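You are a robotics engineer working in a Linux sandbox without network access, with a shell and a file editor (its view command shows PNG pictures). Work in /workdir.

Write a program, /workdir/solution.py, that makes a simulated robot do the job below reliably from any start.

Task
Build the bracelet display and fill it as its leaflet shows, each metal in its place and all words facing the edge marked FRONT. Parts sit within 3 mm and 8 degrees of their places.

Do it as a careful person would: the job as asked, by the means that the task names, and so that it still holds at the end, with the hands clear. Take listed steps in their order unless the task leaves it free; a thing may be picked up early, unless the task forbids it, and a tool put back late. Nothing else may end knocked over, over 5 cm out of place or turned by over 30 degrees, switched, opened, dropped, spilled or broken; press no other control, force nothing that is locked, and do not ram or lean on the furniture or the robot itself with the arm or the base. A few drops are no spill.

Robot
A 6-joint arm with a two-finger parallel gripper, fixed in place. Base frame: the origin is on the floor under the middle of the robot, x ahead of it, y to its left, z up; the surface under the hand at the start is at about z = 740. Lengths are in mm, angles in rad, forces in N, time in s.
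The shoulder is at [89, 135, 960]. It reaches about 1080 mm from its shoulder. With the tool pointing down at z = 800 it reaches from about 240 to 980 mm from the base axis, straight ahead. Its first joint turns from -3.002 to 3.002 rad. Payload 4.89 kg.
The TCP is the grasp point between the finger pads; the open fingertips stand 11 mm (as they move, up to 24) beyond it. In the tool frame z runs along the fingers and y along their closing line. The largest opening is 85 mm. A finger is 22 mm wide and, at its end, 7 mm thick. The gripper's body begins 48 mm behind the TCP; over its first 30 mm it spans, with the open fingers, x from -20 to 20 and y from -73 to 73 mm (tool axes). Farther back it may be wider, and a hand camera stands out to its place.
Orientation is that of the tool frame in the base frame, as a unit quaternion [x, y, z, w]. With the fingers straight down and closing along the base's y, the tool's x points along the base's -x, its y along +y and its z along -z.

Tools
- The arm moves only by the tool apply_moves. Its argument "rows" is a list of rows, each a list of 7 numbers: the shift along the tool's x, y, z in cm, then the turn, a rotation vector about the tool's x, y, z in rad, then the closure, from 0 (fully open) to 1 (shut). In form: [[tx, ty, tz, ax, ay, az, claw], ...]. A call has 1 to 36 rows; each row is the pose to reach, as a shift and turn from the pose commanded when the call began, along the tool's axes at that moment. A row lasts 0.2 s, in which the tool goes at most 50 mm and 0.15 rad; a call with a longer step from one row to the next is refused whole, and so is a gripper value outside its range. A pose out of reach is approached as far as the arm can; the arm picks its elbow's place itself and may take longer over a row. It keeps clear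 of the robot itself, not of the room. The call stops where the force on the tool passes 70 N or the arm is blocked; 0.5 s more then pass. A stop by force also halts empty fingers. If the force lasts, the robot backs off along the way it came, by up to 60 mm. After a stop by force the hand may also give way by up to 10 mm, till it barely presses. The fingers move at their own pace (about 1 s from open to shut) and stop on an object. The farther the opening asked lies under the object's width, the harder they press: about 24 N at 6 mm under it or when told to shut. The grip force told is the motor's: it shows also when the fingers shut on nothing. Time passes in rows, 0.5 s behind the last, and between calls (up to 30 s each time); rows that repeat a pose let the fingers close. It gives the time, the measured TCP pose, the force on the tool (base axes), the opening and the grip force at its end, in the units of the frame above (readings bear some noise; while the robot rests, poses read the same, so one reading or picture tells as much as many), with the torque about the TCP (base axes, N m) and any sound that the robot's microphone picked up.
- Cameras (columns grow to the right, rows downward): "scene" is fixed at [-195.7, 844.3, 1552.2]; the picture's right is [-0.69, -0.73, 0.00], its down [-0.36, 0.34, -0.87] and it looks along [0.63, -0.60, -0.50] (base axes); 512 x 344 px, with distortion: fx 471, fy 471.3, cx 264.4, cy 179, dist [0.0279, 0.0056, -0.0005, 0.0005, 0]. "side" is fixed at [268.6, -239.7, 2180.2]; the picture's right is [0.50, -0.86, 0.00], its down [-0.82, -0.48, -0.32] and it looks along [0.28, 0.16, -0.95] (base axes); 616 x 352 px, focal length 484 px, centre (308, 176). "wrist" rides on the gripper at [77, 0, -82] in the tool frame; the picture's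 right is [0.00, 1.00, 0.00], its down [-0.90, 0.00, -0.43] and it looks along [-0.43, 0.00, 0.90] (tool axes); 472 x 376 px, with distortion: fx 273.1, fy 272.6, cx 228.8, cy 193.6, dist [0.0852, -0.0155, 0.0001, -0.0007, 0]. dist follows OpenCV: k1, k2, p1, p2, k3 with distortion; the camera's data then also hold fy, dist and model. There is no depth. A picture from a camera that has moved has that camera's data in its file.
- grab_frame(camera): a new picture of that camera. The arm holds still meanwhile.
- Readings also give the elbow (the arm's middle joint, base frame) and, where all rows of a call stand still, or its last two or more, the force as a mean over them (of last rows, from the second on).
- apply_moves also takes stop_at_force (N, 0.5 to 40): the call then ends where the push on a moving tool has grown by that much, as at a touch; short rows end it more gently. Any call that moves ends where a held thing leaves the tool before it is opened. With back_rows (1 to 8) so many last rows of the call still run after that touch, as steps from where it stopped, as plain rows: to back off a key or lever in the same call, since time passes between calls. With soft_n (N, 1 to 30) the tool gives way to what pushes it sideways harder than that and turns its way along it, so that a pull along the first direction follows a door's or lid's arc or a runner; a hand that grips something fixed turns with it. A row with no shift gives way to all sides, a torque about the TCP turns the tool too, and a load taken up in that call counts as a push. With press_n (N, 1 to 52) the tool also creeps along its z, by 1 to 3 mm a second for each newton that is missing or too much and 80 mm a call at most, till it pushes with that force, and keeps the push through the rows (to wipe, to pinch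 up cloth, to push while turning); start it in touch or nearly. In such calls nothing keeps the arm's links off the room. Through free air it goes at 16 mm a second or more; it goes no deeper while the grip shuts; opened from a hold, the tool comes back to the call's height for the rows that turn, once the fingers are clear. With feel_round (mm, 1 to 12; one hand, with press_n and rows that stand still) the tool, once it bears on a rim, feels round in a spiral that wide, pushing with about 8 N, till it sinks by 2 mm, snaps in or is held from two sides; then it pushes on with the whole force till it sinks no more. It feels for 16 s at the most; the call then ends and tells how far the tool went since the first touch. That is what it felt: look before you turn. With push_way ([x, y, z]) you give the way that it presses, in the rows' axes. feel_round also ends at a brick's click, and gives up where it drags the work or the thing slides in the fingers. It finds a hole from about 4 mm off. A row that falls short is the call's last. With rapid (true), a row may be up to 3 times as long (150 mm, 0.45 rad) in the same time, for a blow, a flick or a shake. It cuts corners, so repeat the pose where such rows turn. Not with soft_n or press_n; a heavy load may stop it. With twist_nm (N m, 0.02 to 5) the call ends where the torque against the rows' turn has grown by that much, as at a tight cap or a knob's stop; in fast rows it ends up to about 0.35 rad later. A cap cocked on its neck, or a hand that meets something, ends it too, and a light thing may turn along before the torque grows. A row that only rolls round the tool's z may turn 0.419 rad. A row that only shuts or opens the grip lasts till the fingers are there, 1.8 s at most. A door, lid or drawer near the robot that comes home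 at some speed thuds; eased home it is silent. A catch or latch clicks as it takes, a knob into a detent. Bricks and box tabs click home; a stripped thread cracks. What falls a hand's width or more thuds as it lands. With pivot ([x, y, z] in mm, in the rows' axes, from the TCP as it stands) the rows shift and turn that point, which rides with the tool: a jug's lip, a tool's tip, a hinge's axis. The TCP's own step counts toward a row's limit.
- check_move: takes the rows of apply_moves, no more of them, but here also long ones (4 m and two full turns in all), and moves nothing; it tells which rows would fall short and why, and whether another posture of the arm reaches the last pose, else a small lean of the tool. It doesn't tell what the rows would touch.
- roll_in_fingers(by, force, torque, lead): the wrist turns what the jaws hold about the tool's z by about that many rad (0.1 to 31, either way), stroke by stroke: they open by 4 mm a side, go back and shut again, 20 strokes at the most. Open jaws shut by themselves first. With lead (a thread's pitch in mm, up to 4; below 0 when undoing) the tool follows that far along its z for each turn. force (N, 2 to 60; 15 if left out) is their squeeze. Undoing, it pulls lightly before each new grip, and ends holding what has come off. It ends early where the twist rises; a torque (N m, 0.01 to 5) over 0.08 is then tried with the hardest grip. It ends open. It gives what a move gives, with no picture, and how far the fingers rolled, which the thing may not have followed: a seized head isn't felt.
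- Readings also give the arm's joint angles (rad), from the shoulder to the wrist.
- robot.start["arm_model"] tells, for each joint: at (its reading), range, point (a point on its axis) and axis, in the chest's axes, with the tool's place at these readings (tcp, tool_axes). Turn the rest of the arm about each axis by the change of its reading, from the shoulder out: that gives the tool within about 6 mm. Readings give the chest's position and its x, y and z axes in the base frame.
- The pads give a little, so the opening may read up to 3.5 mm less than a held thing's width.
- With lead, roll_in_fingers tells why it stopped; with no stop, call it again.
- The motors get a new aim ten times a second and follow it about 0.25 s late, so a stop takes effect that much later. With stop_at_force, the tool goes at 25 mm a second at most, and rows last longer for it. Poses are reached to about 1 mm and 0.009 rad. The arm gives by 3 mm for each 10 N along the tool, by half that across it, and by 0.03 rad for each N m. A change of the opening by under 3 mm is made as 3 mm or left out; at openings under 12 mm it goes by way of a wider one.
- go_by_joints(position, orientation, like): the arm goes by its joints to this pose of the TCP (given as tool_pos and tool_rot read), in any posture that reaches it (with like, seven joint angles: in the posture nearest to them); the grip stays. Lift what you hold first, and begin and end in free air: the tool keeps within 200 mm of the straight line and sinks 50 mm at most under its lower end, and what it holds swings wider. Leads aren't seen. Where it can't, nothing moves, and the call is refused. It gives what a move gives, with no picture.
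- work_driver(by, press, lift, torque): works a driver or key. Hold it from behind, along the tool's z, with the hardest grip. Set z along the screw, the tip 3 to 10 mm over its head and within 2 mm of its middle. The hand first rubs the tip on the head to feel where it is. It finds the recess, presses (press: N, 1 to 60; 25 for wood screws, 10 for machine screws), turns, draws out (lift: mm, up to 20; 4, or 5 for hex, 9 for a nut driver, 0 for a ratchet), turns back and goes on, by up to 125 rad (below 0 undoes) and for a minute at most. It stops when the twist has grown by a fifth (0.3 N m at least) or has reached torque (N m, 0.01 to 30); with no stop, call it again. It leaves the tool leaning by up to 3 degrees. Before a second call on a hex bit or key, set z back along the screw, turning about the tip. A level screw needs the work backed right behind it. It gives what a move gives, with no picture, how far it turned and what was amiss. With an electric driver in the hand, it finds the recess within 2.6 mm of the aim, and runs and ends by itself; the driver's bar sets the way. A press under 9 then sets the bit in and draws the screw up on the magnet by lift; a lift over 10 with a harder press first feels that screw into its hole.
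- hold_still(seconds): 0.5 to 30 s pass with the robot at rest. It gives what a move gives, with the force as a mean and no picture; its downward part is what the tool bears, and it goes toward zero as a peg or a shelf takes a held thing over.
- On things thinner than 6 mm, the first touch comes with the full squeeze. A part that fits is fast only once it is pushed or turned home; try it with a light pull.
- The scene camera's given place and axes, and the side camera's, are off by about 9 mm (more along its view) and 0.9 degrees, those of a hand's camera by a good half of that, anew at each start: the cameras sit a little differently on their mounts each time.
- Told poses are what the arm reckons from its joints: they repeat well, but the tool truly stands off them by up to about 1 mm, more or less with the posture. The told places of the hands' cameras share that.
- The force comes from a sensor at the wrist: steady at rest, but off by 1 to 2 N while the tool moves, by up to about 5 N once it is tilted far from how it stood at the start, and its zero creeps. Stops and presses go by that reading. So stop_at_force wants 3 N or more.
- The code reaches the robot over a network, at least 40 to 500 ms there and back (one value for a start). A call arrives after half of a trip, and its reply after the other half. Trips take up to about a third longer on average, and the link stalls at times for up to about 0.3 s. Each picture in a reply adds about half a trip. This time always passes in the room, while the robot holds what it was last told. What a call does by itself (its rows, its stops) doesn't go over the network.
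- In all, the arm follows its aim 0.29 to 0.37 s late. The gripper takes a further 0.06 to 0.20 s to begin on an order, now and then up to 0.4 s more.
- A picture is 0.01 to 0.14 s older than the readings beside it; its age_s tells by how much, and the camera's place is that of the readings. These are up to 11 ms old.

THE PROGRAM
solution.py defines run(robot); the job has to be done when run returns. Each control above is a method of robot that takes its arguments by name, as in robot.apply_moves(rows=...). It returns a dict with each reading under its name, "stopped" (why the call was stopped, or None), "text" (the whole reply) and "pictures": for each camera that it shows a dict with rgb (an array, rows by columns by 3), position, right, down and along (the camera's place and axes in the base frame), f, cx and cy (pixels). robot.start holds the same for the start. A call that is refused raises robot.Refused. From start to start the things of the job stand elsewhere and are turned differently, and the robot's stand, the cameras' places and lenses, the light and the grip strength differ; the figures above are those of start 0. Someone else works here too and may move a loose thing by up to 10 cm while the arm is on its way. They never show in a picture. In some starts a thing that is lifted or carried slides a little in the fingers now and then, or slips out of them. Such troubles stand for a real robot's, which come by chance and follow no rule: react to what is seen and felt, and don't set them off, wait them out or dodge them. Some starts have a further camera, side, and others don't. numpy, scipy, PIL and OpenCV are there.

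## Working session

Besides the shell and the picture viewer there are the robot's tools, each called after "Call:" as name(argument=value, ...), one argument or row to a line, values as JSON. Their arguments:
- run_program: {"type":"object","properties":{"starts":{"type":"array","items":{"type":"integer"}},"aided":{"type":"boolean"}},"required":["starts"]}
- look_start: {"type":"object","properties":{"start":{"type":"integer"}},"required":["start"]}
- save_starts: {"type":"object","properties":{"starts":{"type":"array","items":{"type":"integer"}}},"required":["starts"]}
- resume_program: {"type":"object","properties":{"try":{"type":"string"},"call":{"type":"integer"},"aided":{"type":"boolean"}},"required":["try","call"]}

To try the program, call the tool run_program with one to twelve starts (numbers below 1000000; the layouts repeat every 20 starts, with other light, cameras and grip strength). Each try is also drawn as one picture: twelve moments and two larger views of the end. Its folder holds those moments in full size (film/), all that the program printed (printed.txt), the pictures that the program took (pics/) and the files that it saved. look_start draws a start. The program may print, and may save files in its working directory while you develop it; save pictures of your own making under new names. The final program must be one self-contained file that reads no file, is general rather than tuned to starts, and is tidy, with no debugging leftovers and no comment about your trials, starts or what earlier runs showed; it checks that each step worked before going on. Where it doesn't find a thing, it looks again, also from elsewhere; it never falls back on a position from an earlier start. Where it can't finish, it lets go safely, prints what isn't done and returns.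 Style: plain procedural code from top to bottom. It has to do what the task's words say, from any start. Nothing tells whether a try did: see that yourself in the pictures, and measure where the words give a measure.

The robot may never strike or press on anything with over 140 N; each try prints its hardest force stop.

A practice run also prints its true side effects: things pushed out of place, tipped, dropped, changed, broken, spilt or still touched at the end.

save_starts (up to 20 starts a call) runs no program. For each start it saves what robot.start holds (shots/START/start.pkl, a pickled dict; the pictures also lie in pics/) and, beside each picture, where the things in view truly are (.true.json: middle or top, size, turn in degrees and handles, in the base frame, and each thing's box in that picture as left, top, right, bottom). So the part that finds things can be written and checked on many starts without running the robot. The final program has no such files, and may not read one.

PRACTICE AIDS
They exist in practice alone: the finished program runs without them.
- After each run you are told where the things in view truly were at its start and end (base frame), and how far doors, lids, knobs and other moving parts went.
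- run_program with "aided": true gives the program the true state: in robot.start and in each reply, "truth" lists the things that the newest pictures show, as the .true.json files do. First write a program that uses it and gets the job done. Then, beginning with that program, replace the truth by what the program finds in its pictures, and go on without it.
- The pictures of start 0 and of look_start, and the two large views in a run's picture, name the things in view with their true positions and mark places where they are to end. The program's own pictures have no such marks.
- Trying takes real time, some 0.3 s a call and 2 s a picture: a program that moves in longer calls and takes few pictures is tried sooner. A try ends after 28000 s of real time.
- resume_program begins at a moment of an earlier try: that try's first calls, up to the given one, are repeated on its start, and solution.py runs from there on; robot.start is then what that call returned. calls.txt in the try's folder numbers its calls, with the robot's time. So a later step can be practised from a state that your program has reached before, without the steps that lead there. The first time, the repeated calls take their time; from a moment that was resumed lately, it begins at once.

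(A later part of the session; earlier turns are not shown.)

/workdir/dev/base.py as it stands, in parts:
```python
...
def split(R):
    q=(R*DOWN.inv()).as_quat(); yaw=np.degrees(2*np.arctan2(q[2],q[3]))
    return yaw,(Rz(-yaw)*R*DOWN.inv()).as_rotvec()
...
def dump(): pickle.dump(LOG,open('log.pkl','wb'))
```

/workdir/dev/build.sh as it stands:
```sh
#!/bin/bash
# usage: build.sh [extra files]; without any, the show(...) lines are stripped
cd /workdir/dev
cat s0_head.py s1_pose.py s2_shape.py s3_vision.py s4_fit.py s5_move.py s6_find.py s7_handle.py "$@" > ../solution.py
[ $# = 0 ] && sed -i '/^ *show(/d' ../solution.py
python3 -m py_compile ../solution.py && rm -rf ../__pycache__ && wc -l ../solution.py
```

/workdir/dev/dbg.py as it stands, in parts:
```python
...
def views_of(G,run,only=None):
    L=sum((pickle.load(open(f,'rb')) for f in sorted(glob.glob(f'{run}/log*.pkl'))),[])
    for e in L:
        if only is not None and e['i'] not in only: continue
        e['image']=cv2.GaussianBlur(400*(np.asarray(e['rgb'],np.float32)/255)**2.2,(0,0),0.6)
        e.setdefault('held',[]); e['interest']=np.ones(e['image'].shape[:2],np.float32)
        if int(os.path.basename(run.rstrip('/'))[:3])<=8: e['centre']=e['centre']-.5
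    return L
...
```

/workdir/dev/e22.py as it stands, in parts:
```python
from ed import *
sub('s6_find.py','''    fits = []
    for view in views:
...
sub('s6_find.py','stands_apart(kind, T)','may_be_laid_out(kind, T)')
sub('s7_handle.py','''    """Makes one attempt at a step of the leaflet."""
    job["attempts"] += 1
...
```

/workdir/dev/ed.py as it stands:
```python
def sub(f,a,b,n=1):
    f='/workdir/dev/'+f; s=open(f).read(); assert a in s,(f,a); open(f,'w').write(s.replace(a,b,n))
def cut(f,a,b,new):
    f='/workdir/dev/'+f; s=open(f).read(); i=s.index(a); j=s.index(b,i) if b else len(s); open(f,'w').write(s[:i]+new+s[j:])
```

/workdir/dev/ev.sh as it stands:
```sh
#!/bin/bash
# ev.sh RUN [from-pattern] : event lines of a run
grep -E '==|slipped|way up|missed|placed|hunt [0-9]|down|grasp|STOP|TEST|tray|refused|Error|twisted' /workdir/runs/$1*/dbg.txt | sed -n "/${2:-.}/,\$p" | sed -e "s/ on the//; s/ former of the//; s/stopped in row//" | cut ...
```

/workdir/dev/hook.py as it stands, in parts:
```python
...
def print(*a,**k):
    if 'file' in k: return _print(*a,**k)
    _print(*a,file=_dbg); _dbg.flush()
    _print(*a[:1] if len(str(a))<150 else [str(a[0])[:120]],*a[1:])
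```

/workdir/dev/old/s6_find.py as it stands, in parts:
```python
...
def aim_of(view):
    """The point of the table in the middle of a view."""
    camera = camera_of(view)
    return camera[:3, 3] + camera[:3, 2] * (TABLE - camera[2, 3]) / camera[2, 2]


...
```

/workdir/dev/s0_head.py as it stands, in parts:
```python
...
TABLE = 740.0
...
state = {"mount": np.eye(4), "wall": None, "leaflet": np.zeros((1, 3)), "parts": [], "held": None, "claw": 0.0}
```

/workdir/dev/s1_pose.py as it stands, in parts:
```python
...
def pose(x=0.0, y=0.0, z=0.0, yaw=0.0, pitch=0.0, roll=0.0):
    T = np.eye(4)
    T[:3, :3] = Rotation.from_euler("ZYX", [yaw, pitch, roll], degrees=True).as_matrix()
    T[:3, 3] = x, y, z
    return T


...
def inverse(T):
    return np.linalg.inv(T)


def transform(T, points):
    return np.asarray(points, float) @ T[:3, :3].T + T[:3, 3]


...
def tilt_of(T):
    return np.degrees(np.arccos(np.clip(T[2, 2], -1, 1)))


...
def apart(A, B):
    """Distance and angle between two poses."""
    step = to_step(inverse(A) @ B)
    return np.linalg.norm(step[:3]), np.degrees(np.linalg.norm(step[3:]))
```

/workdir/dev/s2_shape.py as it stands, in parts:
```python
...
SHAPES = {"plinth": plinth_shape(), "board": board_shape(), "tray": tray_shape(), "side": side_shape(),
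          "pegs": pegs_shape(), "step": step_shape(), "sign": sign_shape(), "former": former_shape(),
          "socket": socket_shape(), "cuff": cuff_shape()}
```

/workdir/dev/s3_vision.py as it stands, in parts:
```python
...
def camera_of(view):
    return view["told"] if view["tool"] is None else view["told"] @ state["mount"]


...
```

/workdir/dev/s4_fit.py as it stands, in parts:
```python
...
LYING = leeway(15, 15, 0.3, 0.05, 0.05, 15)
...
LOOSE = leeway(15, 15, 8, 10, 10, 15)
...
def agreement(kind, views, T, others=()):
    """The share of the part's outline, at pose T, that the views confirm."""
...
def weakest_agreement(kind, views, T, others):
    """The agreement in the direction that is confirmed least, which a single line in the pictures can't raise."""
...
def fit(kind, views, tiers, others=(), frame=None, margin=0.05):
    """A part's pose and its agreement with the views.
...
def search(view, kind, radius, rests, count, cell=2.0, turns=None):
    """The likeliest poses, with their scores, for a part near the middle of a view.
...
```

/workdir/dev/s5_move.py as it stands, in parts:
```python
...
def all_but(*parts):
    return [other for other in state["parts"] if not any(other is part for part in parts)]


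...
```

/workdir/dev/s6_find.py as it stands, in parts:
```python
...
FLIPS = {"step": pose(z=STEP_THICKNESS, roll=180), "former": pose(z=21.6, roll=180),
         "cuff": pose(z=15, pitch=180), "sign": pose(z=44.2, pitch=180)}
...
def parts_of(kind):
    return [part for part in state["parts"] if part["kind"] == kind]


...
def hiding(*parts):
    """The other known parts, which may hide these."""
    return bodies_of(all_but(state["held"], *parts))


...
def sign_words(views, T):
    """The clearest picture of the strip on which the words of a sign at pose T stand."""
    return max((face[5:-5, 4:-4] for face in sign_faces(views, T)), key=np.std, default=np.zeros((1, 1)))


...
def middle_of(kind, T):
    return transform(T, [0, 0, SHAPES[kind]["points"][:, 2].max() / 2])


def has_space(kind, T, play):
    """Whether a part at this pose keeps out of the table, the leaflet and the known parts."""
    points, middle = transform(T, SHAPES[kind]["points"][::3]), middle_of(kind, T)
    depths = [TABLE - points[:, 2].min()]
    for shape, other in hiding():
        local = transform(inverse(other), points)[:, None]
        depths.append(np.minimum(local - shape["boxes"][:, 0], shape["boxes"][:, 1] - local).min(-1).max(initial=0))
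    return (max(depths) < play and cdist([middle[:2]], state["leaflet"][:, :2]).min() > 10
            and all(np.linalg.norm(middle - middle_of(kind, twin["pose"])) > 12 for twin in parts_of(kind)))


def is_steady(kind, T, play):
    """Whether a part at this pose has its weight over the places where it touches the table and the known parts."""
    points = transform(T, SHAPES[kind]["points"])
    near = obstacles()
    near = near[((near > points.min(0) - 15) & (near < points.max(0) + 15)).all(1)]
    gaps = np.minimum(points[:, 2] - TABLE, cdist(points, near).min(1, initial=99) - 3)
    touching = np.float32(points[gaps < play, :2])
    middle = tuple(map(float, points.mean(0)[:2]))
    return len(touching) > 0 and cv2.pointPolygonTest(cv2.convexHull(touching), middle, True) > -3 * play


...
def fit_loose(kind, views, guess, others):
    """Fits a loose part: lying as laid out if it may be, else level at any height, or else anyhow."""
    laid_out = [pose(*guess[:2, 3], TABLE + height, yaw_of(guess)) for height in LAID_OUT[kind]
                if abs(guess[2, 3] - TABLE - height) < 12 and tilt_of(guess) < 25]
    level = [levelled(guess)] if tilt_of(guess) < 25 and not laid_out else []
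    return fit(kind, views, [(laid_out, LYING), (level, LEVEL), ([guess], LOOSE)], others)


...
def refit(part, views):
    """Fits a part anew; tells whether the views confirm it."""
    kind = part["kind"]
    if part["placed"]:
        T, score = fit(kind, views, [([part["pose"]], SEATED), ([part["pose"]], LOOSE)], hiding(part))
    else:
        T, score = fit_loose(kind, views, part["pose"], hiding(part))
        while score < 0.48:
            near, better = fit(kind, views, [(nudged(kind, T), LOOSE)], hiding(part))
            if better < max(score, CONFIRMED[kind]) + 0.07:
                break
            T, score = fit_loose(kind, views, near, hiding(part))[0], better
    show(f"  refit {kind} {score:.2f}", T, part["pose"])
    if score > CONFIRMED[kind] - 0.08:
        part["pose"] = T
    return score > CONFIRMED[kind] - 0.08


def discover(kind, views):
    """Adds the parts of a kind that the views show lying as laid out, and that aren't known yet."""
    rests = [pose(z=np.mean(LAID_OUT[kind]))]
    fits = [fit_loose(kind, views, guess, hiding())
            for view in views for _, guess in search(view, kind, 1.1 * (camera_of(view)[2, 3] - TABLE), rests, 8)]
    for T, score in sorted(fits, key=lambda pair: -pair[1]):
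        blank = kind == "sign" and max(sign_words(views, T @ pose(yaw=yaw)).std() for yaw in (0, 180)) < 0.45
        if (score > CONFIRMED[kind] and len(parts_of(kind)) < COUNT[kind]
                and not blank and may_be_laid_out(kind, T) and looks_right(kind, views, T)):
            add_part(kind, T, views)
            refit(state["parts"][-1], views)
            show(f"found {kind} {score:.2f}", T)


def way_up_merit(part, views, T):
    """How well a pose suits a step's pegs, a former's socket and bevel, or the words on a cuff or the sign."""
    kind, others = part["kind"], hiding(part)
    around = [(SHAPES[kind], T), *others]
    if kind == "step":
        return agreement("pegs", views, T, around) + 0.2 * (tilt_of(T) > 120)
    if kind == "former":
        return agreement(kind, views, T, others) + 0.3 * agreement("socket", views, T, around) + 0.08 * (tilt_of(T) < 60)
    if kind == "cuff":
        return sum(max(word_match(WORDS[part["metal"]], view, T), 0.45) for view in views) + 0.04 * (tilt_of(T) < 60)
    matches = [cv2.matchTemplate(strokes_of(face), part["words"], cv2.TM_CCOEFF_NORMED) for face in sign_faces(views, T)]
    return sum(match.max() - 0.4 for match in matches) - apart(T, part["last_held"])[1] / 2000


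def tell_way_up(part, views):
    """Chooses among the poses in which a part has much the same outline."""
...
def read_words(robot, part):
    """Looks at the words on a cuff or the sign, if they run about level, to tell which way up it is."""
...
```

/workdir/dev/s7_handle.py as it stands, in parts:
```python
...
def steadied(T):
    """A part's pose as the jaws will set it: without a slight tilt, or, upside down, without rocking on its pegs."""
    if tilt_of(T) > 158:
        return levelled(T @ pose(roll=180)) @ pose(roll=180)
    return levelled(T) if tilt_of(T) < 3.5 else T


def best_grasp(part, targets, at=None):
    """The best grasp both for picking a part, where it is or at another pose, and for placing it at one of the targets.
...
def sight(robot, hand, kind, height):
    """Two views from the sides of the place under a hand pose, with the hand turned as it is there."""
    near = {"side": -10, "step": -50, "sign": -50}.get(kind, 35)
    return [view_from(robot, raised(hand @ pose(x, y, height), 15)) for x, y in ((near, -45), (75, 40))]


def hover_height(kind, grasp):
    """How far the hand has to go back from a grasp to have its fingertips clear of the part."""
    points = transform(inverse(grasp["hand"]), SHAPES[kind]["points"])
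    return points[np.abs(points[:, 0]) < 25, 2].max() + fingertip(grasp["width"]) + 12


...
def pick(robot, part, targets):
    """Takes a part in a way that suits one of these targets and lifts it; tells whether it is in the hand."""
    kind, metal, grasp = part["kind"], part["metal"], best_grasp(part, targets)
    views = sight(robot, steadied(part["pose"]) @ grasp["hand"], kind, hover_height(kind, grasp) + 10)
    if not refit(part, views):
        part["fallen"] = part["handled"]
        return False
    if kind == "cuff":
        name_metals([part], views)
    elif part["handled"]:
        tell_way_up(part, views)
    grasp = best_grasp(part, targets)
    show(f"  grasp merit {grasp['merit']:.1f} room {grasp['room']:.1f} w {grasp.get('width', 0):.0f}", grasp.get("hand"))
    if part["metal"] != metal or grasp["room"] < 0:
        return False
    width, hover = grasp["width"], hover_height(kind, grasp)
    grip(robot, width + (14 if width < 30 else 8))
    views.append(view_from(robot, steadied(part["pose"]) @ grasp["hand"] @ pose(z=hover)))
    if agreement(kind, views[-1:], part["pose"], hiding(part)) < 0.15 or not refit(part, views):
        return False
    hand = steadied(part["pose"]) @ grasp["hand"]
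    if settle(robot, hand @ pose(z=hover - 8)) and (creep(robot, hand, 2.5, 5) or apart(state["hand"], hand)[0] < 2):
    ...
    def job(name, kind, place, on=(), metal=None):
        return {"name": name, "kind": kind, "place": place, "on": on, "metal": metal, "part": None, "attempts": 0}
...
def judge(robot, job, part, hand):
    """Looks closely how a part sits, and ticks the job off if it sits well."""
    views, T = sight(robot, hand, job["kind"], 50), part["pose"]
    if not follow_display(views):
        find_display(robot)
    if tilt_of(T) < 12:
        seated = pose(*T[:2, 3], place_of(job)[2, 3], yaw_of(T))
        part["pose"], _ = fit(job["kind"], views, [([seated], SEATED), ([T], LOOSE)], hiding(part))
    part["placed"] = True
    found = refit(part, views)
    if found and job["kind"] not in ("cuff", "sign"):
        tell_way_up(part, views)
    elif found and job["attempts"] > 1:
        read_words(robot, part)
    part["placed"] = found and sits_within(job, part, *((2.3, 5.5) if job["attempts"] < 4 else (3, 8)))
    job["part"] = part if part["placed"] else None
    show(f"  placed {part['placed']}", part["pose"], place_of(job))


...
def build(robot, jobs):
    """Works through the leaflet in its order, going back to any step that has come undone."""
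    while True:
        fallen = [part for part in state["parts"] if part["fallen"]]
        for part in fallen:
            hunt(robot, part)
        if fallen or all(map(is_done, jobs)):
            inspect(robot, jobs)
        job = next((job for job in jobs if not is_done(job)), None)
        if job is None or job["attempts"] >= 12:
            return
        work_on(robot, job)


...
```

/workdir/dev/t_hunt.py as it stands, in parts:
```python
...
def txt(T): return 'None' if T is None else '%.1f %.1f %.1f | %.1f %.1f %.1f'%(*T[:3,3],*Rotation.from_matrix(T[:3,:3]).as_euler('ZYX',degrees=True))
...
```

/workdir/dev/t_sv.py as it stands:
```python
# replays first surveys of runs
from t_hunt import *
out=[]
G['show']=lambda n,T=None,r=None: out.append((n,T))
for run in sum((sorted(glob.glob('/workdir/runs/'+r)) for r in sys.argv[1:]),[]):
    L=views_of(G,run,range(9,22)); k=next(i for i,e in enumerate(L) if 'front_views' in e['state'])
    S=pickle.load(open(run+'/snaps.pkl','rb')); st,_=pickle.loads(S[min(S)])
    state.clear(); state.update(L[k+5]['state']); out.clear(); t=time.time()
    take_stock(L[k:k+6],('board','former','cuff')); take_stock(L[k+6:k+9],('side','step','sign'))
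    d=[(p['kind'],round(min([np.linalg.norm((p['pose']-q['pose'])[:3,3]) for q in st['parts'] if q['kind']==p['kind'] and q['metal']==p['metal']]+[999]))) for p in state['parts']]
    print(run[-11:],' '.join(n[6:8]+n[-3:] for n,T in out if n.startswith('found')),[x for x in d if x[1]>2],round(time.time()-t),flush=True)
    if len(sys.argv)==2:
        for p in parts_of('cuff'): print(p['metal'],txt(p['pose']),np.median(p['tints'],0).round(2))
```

```bash
cd /workdir/dev; export OMP_NUM_THREADS=1 OPENBLAS_NUM_THREADS=1; sed -i 's/^    for e in L:$/    for e in filter(None,L):/' dbg.py; cat > e23.py <<'E'
from ed import *
cut('s6_find.py','def has_space','def is_steady','''def overlap(kind, T, others):
    """How deep a part at this pose would reach into the table or into other parts."""
    points = transform(T, SHAPES[kind]["points"][::3])
    depths = [TABLE - points[:, 2].min()]
    for shape, other in others:
        local = transform(inverse(other), points)[:, None]
        depths.append(np.minimum(local - shape["boxes"][:, 0], shape["boxes"][:, 1] - local).min(-1).max(initial=0))
    return max(depths)


def has_space(kind, T, play):
    """Whether a part at this pose keeps out of the table, the leaflet and the known parts."""
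    middle = middle_of(kind, T)
    return (overlap(kind, T, hiding()) < play and cdist([middle[:2]], state["leaflet"][:, :2]).min() > 10
            and all(np.linalg.norm(middle - middle_of(kind, twin["pose"])) > 12 for twin in parts_of(kind)))


''')
E
python3 e23.py; cat > t_up.py <<'E'
from t_hunt import *
import warnings,re; warnings.simplefilter('ignore')
def one(run,L,a,b,tag=''):
    state.update(L[b+1]['state']); V=L[a:b+1]
    if not parts_of('former'): return
    p=min(parts_of('former'),key=lambda p:sum(np.linalg.norm((aim_of(v)-p['pose'][:3,3])[:2]) for v in V)+1000*(not p['handled'])+60*(p['placed']) if b-a>1 else np.linalg.norm((np.mean([v['tool'][:3,3] for v in V],0)+ (V[0]['tool'][:3,0]*55)-p['pose'][:3,3])[:2]))
    o=[]
    for T in sorted((p['pose'],p['pose']@FLIPS['former']),key=tilt_of):
        T,s=fit('former',V,[([T],LOOSE)],hiding(p)); o.append((tilt_of(T),s,agreement('socket',V,T,[(SHAPES['former'],T),*hiding(p)]),overlap('former',T,hiding(p))))
    R.append((run[-11:],b,V[0]['by'],o,tag))
R=[]
for run,idx in (('025_start29',[(118,121),(127,128),(134,137),(139,140),(145,148),(151,152)]),('025_start30',[(162,165),(171,172),(178,181),(183,184),(189,192),(195,196)])):
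    L=views_of(G,'/workdir/runs/'+run,sum((list(range(a,b+2)) for a,b in idx),[]))
    for a,b in idx: one(run,L,a,b,'old')
for run in sorted(glob.glob('/workdir/runs/036*')):
    idx=[int(l[1:].split(']')[0]) for l in open(run+'/dbg.txt') if 'way up' in l]; job=''; idx=[]; prev=''
    for l in open(run+'/dbg.txt'):
        if '==' in l: job=l
        if 'way up' in l and 'former' in job and 'cuff' not in job: b=int(l[1:].split(']')[0]); idx.append((b-(3 if 'hunt' in prev else 1),b))
        prev=l
    L=views_of(G,run,sum((list(range(a,b+2)) for a,b in idx),[]))
    for a,b in idx:
        if all(L[a:b+2]): one(run,L,a,b)
pickle.dump(R,open('up.pkl','wb'))
for r in R:
    u,f=r[3]
    if r[4] or u[0]>10 or f[3]<3 or u[3]>1: print(r[0],r[1],' | '.join('t%3d a%.2f s%.2f o%.1f'%x for x in r[3]))
U=np.array([r[3] for r in R if not r[4] and r[3][0][0]<10]); print(len(U)); 
for n,x in (('agr up-flip',U[:,0,1]-U[:,1,1]),('socket',U[:,1,2]),('ov up',U[:,0,3]),('ov flip',U[:,1,3])): print(n,np.percentile(x,[0,5,50,95,100]).round(2))
E
python3 t_up.py
```

```text
025_start29 121 t  0 a0.84 s0.00 o0.0 | t178 a0.84 s0.03 o3.6
025_start29 128 t  0 a0.76 s0.00 o0.0 | t178 a0.62 s0.04 o3.5
025_start29 137 t 90 a0.58 s0.03 o0.0 | t 89 a0.74 s0.03 o0.0
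025_start29 140 t 90 a0.80 s0.26 o0.0 | t 91 a0.54 s0.00 o0.1
025_start29 148 t  0 a0.67 s0.00 o0.0 | t179 a0.80 s0.79 o0.0
025_start29 152 t  0 a0.77 s0.00 o0.0 | t179 a0.88 s0.73 o0.0
025_start30 165 t  1 a0.80 s0.00 o0.0 | t179 a0.82 s0.07 o0.0
025_start30 172 t  0 a0.81 s0.00 o0.0 | t179 a0.73 s0.07 o0.0
025_start30 181 t 90 a0.73 s0.01 o0.0 | t 89 a0.58 s0.05 o0.0
025_start30 184 t 90 a0.75 s0.10 o0.1 | t 93 a0.46 s0.00 o1.2
025_start30 192 t  0 a0.75 s0.00 o0.0 | t179 a0.83 s0.78 o0.0
025_start30 196 t  0 a0.82 s0.00 o0.0 | t179 a0.87 s0.62 o0.0
036_start43 143 t 89 a0.44 s0.03 o0.2 | t 90 a0.57 s0.00 o0.3
036_start46 94 t 89 a0.44 s0.03 o0.0 | t 90 a0.59 s0.00 o0.2
036_start46 107 t 86 a0.49 s0.39 o1.5 | t 92 a0.79 s0.28 o0.2
036_start46 114 t 95 a0.43 s0.02 o1.6 | t 90 a0.68 s0.00 o0.5
036_start46 152 t 89 a0.46 s0.03 o0.0 | t 90 a0.58 s0.00 o0.1
036_start46 209 t 94 a0.45 s0.03 o1.5 | t 90 a0.67 s0.00 o0.4
036_start48 144 t  2 a0.46 s0.00 o1.1 | t176 a0.49 s0.06 o4.5
66
agr up-flip [-0.06 -0.05 -0.02  0.08  0.23]
socket [0.   0.01 0.06 0.09 0.12]
ov up [0.   0.   0.25 0.75 1.1 ]
ov flip [3.64 3.81 4.47 4.63 5.15]
```

```bash
cd /workdir/dev; cat > e24.py <<'E'
from ed import *
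sub('s6_find.py','''        return agreement(kind, views, T, others) + 0.3 * agreement("socket", views, T, around) + 0.08 * (tilt_of(T) < 60)
''','''        return (agreement(kind, views, T, others) + 0.4 * agreement("socket", views, T, around)
                + 0.17 * (tilt_of(T) < 60) - 0.03 * overlap(kind, T, others))
''')
sub('s7_handle.py','''    if found and job["kind"] not in ("cuff", "sign"):
        tell_way_up(part, views)
    elif found and job["attempts"] > 1:
        read_words(robot, part)
''','''    if found and job["attempts"] > 1:
        if job["kind"] in ("cuff", "sign"):
            read_words(robot, part)
        else:
            tell_way_up(part, views)
''')
sub('s7_handle.py','''    kind, metal, grasp = part["kind"], part["metal"], best_grasp(part, targets)
    views = sight(robot, steadied(part["pose"]) @ grasp["hand"], kind, hover_height(kind, grasp) + 10)
''','''    kind, metal, expected, grasp = part["kind"], part["metal"], part["pose"], best_grasp(part, targets)
    views = sight(robot, steadied(expected) @ grasp["hand"], kind, hover_height(kind, grasp) + 10)
''')
sub('s7_handle.py','''    if part["metal"] != metal or grasp["room"] < 0:''','''    if part["metal"] != metal or apart(expected, part["pose"])[1] > 90 or grasp["room"] < 0:''')
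sub('s7_handle.py','job["attempts"] >= 12','job["attempts"] >= 15')
E
python3 e24.py; N=40 ./ev.sh 036_start46 'copper'; echo; N=30 ./ev.sh 036_start41 'copper cuff on the left'; echo;  grep -A14 '== sign' ../runs/036_start41/dbg.txt | cut -c1-110 | head -24
```

```text
[327] == copper cuff right lower step 491.5 -463.7 740.1 | 92.6 0.0 -0.0
[331]   grasp merit 4.2 room 5.5 w 57 0.0 0.0 22.3 | -54.0 0.0 0.0
[334] STOP move<travel<carry<carry  16: the held thing left the tool; the commanded pose is
The cuff slipped out of the fingers.
[342] hunt 0.51 681.7 -299.8 748.7 | 0.4 0.2 0.5
[342]   way up 1 1.84 1.83
[346] == copper cuff right lower step 681.7 -299.8 748.7 | 0.4 0.2 0.5
[349]   way up 0 2.73 2.29
[353]   grasp merit 4.2 room 5.3 w 57 0.0 0.0 22.3 | -54.0 0.0 0.0
[358]   down 0 0 True slide 0.0 d -0.1 0.2 0.5 | -0.4 -0.0 -0.0
[363]   way up 0 2.31 2.09
[363]   placed True d 0.2 -0.0 0.1 | -0.9 -0.0 0.0
[363] == copper cuff left upper step 596.3 -530.0 748.0 | -79.5 0.0 -0.0
[367]   grasp merit 4.0 room 4.8 w 57 0.0 0.0 22.3 | -54.0 0.0 0.0
[370] STOP move<travel<carry<carry  15: the held thing left the tool; the commanded pose is
The cuff slipped out of the fingers.
[378] hunt 0.61 597.4 -529.1 748.2 | -45.8 -0.2 -0.4
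[378]   way up 0 1.84 1.80
[382] == copper cuff left upper step 597.4 -529.1 748.2 | -45.8 -0.2 -0.4
[385]   way up 0 2.70 2.34
[389]   grasp merit 4.2 room 5.0 w 57 0.0 0.0 22.3 | -54.0 0.0 0.0
[394]   down 0 0 True slide 0.0 d -0.3 0.0 0.3 | -0.2 -0.1 -0.0
[399]   way up 0 2.46 2.18
[399]   placed True d -0.1 0.7 0.1 | -0.5 -0.0 0.0
[399] == sign 711.4 193.2 751.7 | -94.7 -0.0 -0.7
[403]   grasp merit 5.0 room 21.9 w 4 0.0 0.0 38.4 | 0.0 0.0 0.0
[407]   down 0 0 True slide -0.0 d -0.2 0.3 0.3 | -0.2 0.1 -0.1
[409]   placed True d 0.1 0.6 0.1 | -0.3 0.0 -0.0

[209] == copper cuff left upper step 631.0 4.9 740.0 | -53.3 0.0 0.0
[213]   grasp merit 4.2 room 5.6 w 57 0.0 0.0 22.3 | -54.0 0.0 0.0
[216] STOP move<travel<carry<carry  16: the held thing left the tool; the commanded pose is
The cuff slipped out of the fingers.
[224] hunt 0.58 525.1 164.6 740.1 | -62.9 -0.3 -0.8
[224]   way up 1 2.09 1.98
[228] == copper cuff left upper step 525.1 164.6 740.1 | -62.9 -0.3 -0.8
[231]   way up 0 2.65 2.28
[235]   grasp merit 4.2 room 5.2 w 57 0.0 0.0 22.3 | -54.0 0.0 0.0
[240]   down 0 0 True slide 0.4 d -0.6 -0.1 -0.2 | -0.1 -0.1 0.1
[245]   way up 0 2.33 2.10
[245]   placed True d 0.0 -0.6 -0.2 | 0.1 -0.0 0.0
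[245] == sign 240.4 768.0 750.3 | -45.6 0.1 -5.1
[249]   grasp merit 5.0 room 23.1 w 4 0.0 0.0 38.4 | 0.0 0.0 0.0
[253]   down 0 0 False slide 0.0 d -0.3 0.1 -5.8 | -0.2 -0.7 0.0
[254]   down 0 0 True slide 0.0 d 0.6 0.1 -6.2 | -0.2 -0.6 0.1
[256]   placed False d 0.6 0.2 -0.0 | 0.6 -0.0 0.0
[260]   tray 0.28 216.2 742.7 740.0 | -45.7 -0.0 -0.0
[268] hunt 0.34 564.6 483.5 822.2 | 138.5 29.8 0.4
[268]   way up 30 -0.09 -0.02 -0.09 -0.11
[284] == sign 564.6 483.5 822.2 | -41.5 -29.8 -0.4
[286]   way up 30 -0.03 -0.40 -0.09 -0.35
[290]   way up 30 -0.01 -0.09 -0.08 -0.09
[290]   grasp merit 2.3 room 6.1 w 4 0.0 0.0 38.4 | 0.0 0.0 0.0
[294]   down 0 0 True slide 0.0 d -0.1 0.0 -0.7 | -0.0 0.0 -0.1
[298]   way up 0 -0.03 -0.44 -0.06 -0.35
[298]   placed True d 0.1 0.4 -1.2 | 0.2 -0.1 -0.0

[245] == sign 240.4 768.0 750.3 | -45.6 0.1 -5.1
[247]   display 0.59 d -0.0 -0.1 0.1 | 0.0 -0.0 -0.0
[249]   refit sign 0.47 d -2.4 -0.2 1.5 | 0.1 -0.1 5.1
[249]   grasp merit 5.0 room 23.1 w 4 0.0 0.0 38.4 | 0.0 0.0 0.0
[250]   refit sign 0.47 d -0.0 -0.0 0.0 | 0.0 -0.0 -0.0
[251]   hold 0.30 4.1 -0.0 -0.5 -0.0 | -0.1 -0.0 0.0
[252]   hold 0.37 4.1 0.0 0.2 0.0 | -0.1 0.0 -0.0
[253]   hold 0.36 4.1 0.0 0.0 -0.0 | -0.0 -0.0 0.0
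[253]   down 0 0 False slide 0.0 d -0.3 0.1 -5.8 | -0.2 -0.7 0.0
[254]   hold 0.31 4.1 0.0 -0.0 -0.0 | 0.1 -0.0 0.0
[254]   down 0 0 True slide 0.0 d 0.6 0.1 -6.2 | -0.2 -0.6 0.1
[256]   display 0.60 d -0.0 -0.1 0.1 | -0.0 -0.0 -0.0
[256]   refit sign 0.14 d -0.1 -0.1 -0.0 | 0.1 -0.0 -0.0
[256]   placed False d 0.6 0.2 -0.0 | 0.6 -0.0 0.0
[260]   refit sign 0.17 d -3.2 -0.2 -0.6 | -0.4 0.0 -0.0
--
[284] == sign 564.6 483.5 822.2 | -41.5 -29.8 -0.4
[286]   refit sign 0.79 d 0.1 0.3 -0.0 | -0.0 0.1 0.7
[286]   way up 30 -0.03 -0.40 -0.09 -0.35
[288]   display 0.56 d -0.0 -0.3 0.2 | 0.1 -0.0 -0.0
[290]   refit sign 0.77 d -0.5 0.3 0.7 | 0.0 -0.3 -0.4
[290]   way up 30 -0.01 -0.09 -0.08 -0.09
[290]   grasp merit 2.3 room 6.1 w 4 0.0 0.0 38.4 | 0.0 0.0 0.0
[291]   refit sign 0.72 d -0.0 -0.1 0.1 | 0.0 0.1 0.0
```

```bash
cd /workdir/dev; export OMP_NUM_THREADS=1 OPENBLAS_NUM_THREADS=1; grep -E 'sign|tray' ../runs/036_start41/dbg.txt | head -8; python3 ov.py 036_start41 16:19,17:19,18:19,248:251,249:251,250:251,255:256,256,296:297 1 3
```

```text
[18]   refit sign 0.59 d -1.2 0.0 -0.1 | 0.0 0.1 0.0
[18] found sign 0.58 244.2 768.0 746.8 | 134.5 -0.2 1.4
[18]   tray 0.13 217.2 743.9 740.0 | -46.6 0.0 -0.0
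[49]   refit sign 0.45 d -1.5 -2.8 3.5 | -0.1 -0.1 -3.7
[245] == sign 240.4 768.0 750.3 | -45.6 0.1 -5.1
[249]   refit sign 0.47 d -2.4 -0.2 1.5 | 0.1 -0.1 5.1
[250]   refit sign 0.47 d -0.0 -0.0 0.0 | 0.0 -0.0 -0.0
[256]   refit sign 0.14 d -0.1 -0.1 -0.0 | 0.1 -0.0 -0.0
```

View /workdir/pics/a.png

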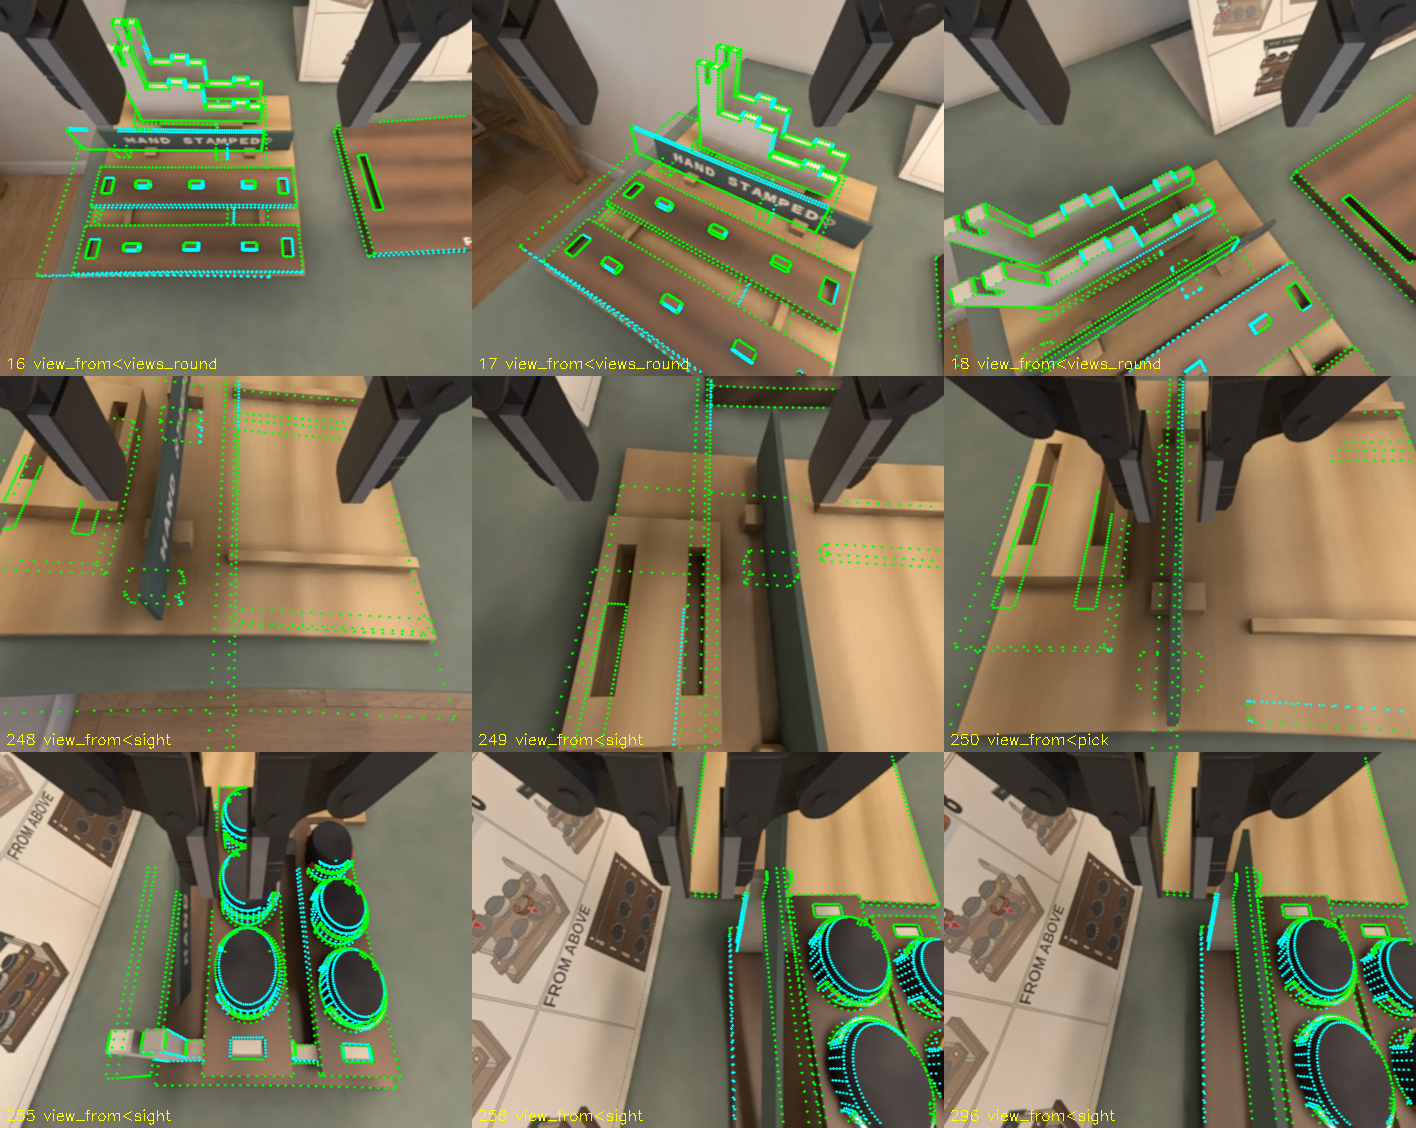

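```bash
cd /workdir/dev; export OMP_NUM_THREADS=1 OPENBLAS_NUM_THREADS=1; cat > t_s41.py <<'E'
from t_hunt import *
import warnings; warnings.simplefilter('ignore')
L=views_of(G,'/workdir/runs/036_start41',[16,17,18,248,249,250,295,296,299,300,301,302]); V=L[16:19]; state.update(L[19]['state']); state['parts']=all_but(*parts_of('sign'),*parts_of('tray'))
ref=parts_of('step')[0]['pose']; o=[]
for v in V:
    for sc,g in search(v,'sign',1.1*(camera_of(v)[2,3]-TABLE),[pose(z=12)],8):
        T,s=fit_loose('sign',V,g,hiding()); o.append((s,v['i'],sc,txt(inverse(ref)@T),weakest_agreement('sign',V,T,hiding()),max(sign_words(V, T @ pose(yaw=yaw)).std() for yaw in (0, 180))))
for x in sorted(o)[::-1][:8]: print('%.2f %d %.2f %s w%.2f words %.2f'%x)
for V,k in ((L[16:19],19),(L[248:250],250),(L[295:297],297),(L[299:303],302)):
    state.update(L[k]['state']); p=parts_of('sign')[0]; o=[]
    for x in range(-48,49,8):
        T,s=fit_loose('sign',V,p['pose']@pose(x),hiding(p)); o.append('%.0f:%.2f/%.2f'%((inverse(p['pose'])@T)[0,3],s,weakest_agreement('sign',V,T,hiding(p))))
    print(k,' '.join(o))
E
python3 t_s41.py; python3 ov.py 036_start41 299:302,300:302,301:302 1 3
```

```text
0.58 18 0.50 38.4 -68.1 -11.2 | 0.1 -0.2 1.4 w0.07 words 0.89
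0.58 16 0.69 0.1 -64.7 -6.0 | 0.1 -0.0 0.0 w0.49 words 0.88
0.58 17 0.72 0.1 -64.7 -6.0 | 0.1 -0.0 0.0 w0.48 words 0.88
0.52 18 0.54 -25.7 -68.2 -11.6 | 0.2 -0.3 1.5 w0.10 words 0.89
0.36 16 0.52 4.3 107.4 -17.4 | -0.2 -1.4 -4.9 w0.00 words 0.00
0.35 18 0.59 1.5 -27.2 -3.3 | 0.1 -0.4 4.0 w0.07 words 0.25
0.35 16 0.64 0.9 -37.7 -4.7 | -0.0 -0.0 -4.6 w0.07 words 0.31
0.34 18 0.51 -203.2 -318.1 -3.1 | -112.5 -1.8 -2.7 w0.05 words 0.00
19 -48:0.53/0.10 -38:0.55/0.06 -32:0.56/0.16 -22:0.57/0.11 -17:0.58/0.18 -9:0.58/0.15 -1:0.58/0.08 9:0.60/0.10 14:0.59/0.04 25:0.60/0.06 36:0.63/0.18 41:0.64/0.34 44:0.59/0.06
250 -48:0.42/0.01 -41:0.44/0.01 -35:0.44/0.01 -27:0.45/0.01 -17:0.45/0.01 -9:0.45/0.01 -0:0.47/0.04 6:0.48/0.07 14:0.48/0.00 25:0.49/0.02 32:0.51/0.02 43:0.59/0.11 45:0.53/0.02
297 -47:0.60/0.01 -39:0.59/0.01 -30:0.59/0.01 -18:0.61/0.00 -16:0.60/0.00 -9:0.61/0.00 -0:0.68/0.12 10:0.65/0.03 15:0.65/0.00 22:0.62/0.01 32:0.62/0.04 41:0.61/0.03 48:0.59/0.02
302 -48:0.62/0.12 -39:0.63/0.09 -32:0.65/0.08 -20:0.69/0.01 -15:0.70/0.01 -8:0.69/0.02 0:0.73/0.27 9:0.69/0.01 17:0.68/0.01 24:0.66/0.05 30:0.66/0.10 41:0.65/0.15 48:0.63/0.07
```

View /workdir/pics/a.png

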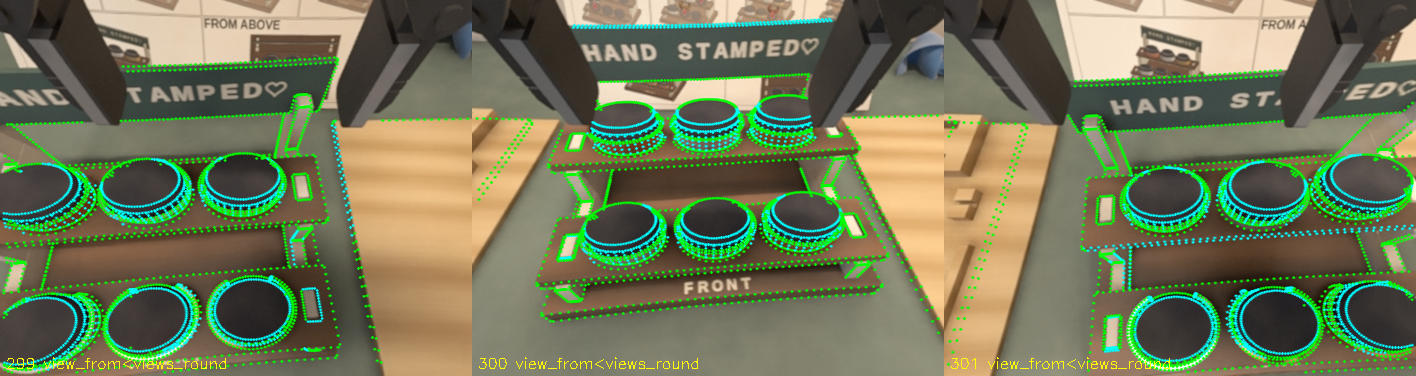

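```bash
cd /workdir/dev; export OMP_NUM_THREADS=1 OPENBLAS_NUM_THREADS=1; cat > e25.py <<'E'
from ed import *
sub('s6_find.py','''    for T, score in sorted(fits, key=lambda pair: -pair[1]):
        blank''','''    for T, score in sorted(fits, key=lambda pair: -pair[1] - weakest_agreement(kind, views, pair[0], hiding())):
        blank''')
sub('s6_find.py','''            T, score = fit_loose(kind, views, near, hiding(part))[0], better
''','''            T, score = fit_loose(kind, views, near, hiding(part))[0], better
        if kind in ("step", "sign"):
            along, better = fit(kind, views, [([T @ pose(x) for x in range(-45, 46, 6)], LYING)], hiding(part), T)
            if better > score + 0.05:
                T, score = along, better
''')
E
python3 e25.py; cat > t_rf.py <<'E'
# replays pick refits of steps and signs
from t_hunt import *
import warnings; warnings.simplefilter('ignore')
for run in sum((sorted(glob.glob('/workdir/runs/'+r)) for r in sys.argv[1:]),[]):
    T=open(run+'/dbg.txt').read().splitlines(); idx=[(int(a[1:].split(']')[0]),a.split()[2]) for a,b in zip(T,T[1:]) if ('refit sign' in a or 'refit step' in a) and ('grasp merit' in b)]
    L=views_of(G,run,sum(([b-1,b] for b,_ in idx),[])); o=[]
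    for b,k in idx:
        if not(L[b] and L[b-1] and L[b+1]): continue
        state.update(L[b]['state']); V=L[b-1:b+1]; p=min([q for q in parts_of(k) if not q['placed']],key=lambda q:np.linalg.norm((q['pose']-L[b+1]['tool'])[:2,3]))
        after=min([q for q in L[b+1]['state']['parts'] if q['kind']==k],key=lambda q:apart(q['pose'],p['pose'])[0])['pose']; T0=p['pose']; r=[]
        for dx in (0,-30,17):
            p['pose']=T0@pose(dx); refit(p,V); r.append('%.1f'%apart(p['pose'],after)[0])
        o.append(k+' '+'/'.join(r))
    print(run[-11:],' | '.join(o),flush=True)
E
python3 t_rf.py '036*' '035*'; python3 t_sv.py '036*41' '036*43' '036*46' '036*58' '036*48'
```

```text
036_start41 step 0.0/1.1/0.2 | step 0.0/0.2/0.2 | sign 42.9/30.4/42.9
036_start42 step 0.0/1.7/0.4 | step 0.0/1.1/0.5 | sign 0.0/0.1/0.2
036_start43 step 0.0/1.8/0.3 | step 0.0/0.5/0.3 | sign 0.0/0.0/0.0
036_start44 step 0.0/1.2/0.3 | step 0.0/0.8/0.2 | sign 0.0/0.0/0.0
036_start46 step 0.0/1.7/0.3 | step 0.0/1.7/0.3 | sign 0.0/0.0/0.0
036_start47 step 0.0/0.3/0.4 | step 0.0/0.8/0.1 | sign 0.0/0.1/0.1
036_start48 step 0.0/30.1/0.2 | step 0.0/0.2/0.1 | sign 0.0/0.0/0.0
036_start58 step 0.0/1.2/0.3 | step 0.0/0.0/0.0 | sign 0.0/0.1/0.1
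035_start37 step 0.0/0.6/0.3 | step 0.0/0.7/0.2 | sign 0.0/0.0/0.0
035_start38 step 0.0/1.3/0.3 | step 0.0/0.9/0.2
035_start39 step 0.0/0.5/0.5 | step 0.0/0.3/0.3 | sign 0.0/0.1/0.1
035_start40 step 0.0/30.6/0.4 | step 0.0/1.1/0.1 | sign 0.0/0.1/0.1
035_start45 step 0.0/0.4/0.4 | step 0.0/0.0/0.1 | sign 0.0/0.1/0.1
035_start49 step 0.0/0.5/0.6 | step 0.0/0.2/0.2
036_start41 bo.65 fo.79 fo.77 fo.76 fo.75 fo.74 fo.57 cu.75 cu.66 cu.63 cu.50 cu.49 cu.47 si.64 si.57 st.53 st.47 si.58 [('sign', 40), ('tray', 40)] 68
036_start43 bo.71 fo.83 fo.83 fo.82 fo.81 fo.80 fo.74 cu.76 cu.64 cu.60 cu.57 cu.57 cu.52 si.74 si.62 st.63 st.57 si.71 [] 66
036_start46 bo.75 fo.83 fo.82 fo.81 fo.81 fo.79 fo.80 cu.67 cu.65 cu.55 cu.50 cu.48 cu.50 si.61 si.59 st.52 st.53 si.77 [] 51
036_start58 bo.58 fo.81 fo.80 fo.80 fo.80 fo.77 fo.78 cu.63 cu.57 cu.49 cu.50 cu.48 cu.45 si.69 si.57 st.55 st.51 si.67 [] 56
036_start48 bo.57 fo.75 fo.70 fo.72 fo.69 fo.70 fo.61 cu.59 cu.53 cu.43 cu.41 cu.40 cu.39 si.59 si.51 st.48 st.44 si.57 [] 68
```

```bash
cd /workdir/dev; ./build.sh; python3 -m pyflakes ../solution.py 2>&1 | head -5; cat > lint.py <<'E'
import ast,re,collections
s=open('/workdir/solution.py').read(); t=ast.parse(s)
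names=collections.Counter(n.id for n in ast.walk(t) if isinstance(n,ast.Name) and isinstance(n.ctx,ast.Load))
for n in t.body:
    ds=[n.name] if isinstance(n,ast.FunctionDef) else [x.id for x in ast.walk(n.targets[0]) if isinstance(x,ast.Name)] if isinstance(n,ast.Assign) else [a.asname or a.name for a in n.names] if isinstance(n,(ast.Import,ast.ImportFrom)) else []
    for d in ds:
        if not names[d] and d!='run': print('unused',d)
    if isinstance(n,ast.FunctionDef):
        st={x.id for x in ast.walk(n) if isinstance(x,ast.Name) and isinstance(x.ctx,ast.Store)}|{a.arg for a in n.args.args}; ld={x.id for x in ast.walk(n) if isinstance(x,ast.Name) and isinstance(x.ctx,ast.Load)}
        if st-ld-{'_'}: print(n.name,'unused local',st-ld-{'_'})
for i,l in enumerate(s.splitlines(),1):
    if len(l)>120: print(i,len(l),l.strip()[:150])
keys=collections.Counter(re.findall(r'state\["(\w+)"\]',s)); print({k:v for k,v in keys.items() if v<3})
print(len(s),'chars')
E
python3 lint.py
```

```text
1941 ../solution.py
python3.13: No module named pyflakes
183 122 edges = [box_edges(*block, 6.0) for block in blocks] + [hole_edges(0, y, 24, 40.7, 5.6, 13, 2.0) for y in TRAY_SLOT_Y]
223 121 rims.append(edge(place, place + [0, 0, 21.3], out + 0.12 * along, out - 0.12 * along, -20 * out, -20 * out, 4.0))
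394 132 trust = sample(view["interest"], pixels + miss[:, None] * normals) * clearness / (1 + (miss / max(0.35 * reach, 0.6)) ** 2) ** 2
1059 122 """Whether a pose is not behind the leaflet, away from the plinth for a large part, and apart from the known parts."""
1064 125 np.hypot(*(middle_of(kind, T) - middle_of(other["kind"], other["pose"]))[:2]) > (30 if kind == other["kind"] else 22)
1080 123 for turn in range(0, 360, 45) for nudge in (pose(pitch=6), pose(z=3, pitch=15), pose(8, 0, 6), pose(8, 0, -6))]
1139 121 matches = [cv2.matchTemplate(strokes_of(face), part["words"], cv2.TM_CCOEFF_NORMED) for face in sign_faces(views, T)]
1156 123 return np.any([project(view, points)[1] & ~blocked(view, points, hiding(part)) for view in views], axis=0).mean() > 0.8
1193 121 views = [view, *views_round(robot, T[:3, 3], [(0, -60, 0, 300, 25), (0, -170, 0, 330, 0), (0, -50, -110, 230, 0),
1275 122 similar = likeness(view["image"], part["colour"]) * (1 - bareness(view["image"]) * (part["kind"] != "sign")) > 0.3
1338 130 if best < enough and merit > 0.15 and len(checked) < 2 * turn and np.all(cdist([middle], checked or [SHOULDER]) > 40):
1357 125 motion = fit_motion([(shape, jump @ T) for shape, T in bodies_of(parts)], views, guess, LYING, hiding(*parts)) @ jump
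1391 130 return [(pose(0, 0, z, turn + side * slant), 2 * np.hypot(a * np.sin(np.radians(slant)), b * np.cos(np.radians(slant))), cost)
1399 126 for y, z, width, cost in ((-3, 24.6, 75.2, 7), (-27, 6.5, 38.9, 7), (-57.5, 16.8, 33.6, 9))], ((4, 0), (1, 2))),
1403 124 + grasps([(pose(0, y, 12.5, yaw), 16.2, 9 + abs(y) / 3) for y in (0, -7, 7) for yaw in (90, -90)], ((2.2, 0), (-2, 3))),
1404 128 "sign": grasps([(pose(x, 0, z, yaw), 4, abs(x) / 10 + (z < 22)) for x, z, yaw in product((0, -45, 45), (33, 11), (0, 180))],
1491 128 holds.append((abs(np.ptp(across) - state["opening"]) + abs(yaw) / 40, shifted(T, y=-(across.max() + across.min()) / 2)))
1509 122 shifts = [pose(x, 0, z) @ gripped for x, z in ((0, 4), (0, 0), (0, -4), (0, -9), (0, -14), (0, -19), (4, 0), (-4, 0))]
1510 127 tips = [pads @ pose(z=z, pitch=pitch) @ inverse(pads) @ gripped for z in (0, -6) for pitch in (-24, -14, -6, 0, 6, 14, 24)]
1529 123 if not (state["held"] and is_covered(part) and creep(robot, shifted(state["hand"], *10 * way[:2], rise), 2.0, 10)):
1676 124 if touched and (height + slide < allowed or abs(height) < 2.5 or state["hand"][2, 3] < max(rims) - 0.7 * entry - 1):
1736 124 upright, anyhow = in_holders[:2], in_holders[2:] + [tray @ pose(0, -92, 20, roll=-90) @ turn for turn in SIGN_TURNS]
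1793 124 sides = [job(f"{name} side", "side", pose(x, 0.4, PLINTH_HEIGHT)) for name, x in (("left", -SIDE_X), ("right", SIDE_X))]
1794 125 steps = [job(f"{name} step", "step", pose(0, y, z), sides) for name, y, z in (("lower", -57.5, 44), ("upper", 22.5, 80))]
{'claw': 2, 'tool_in_camera': 2, 'plinth_red': 2, 'front_views': 2}
94910 chars
```

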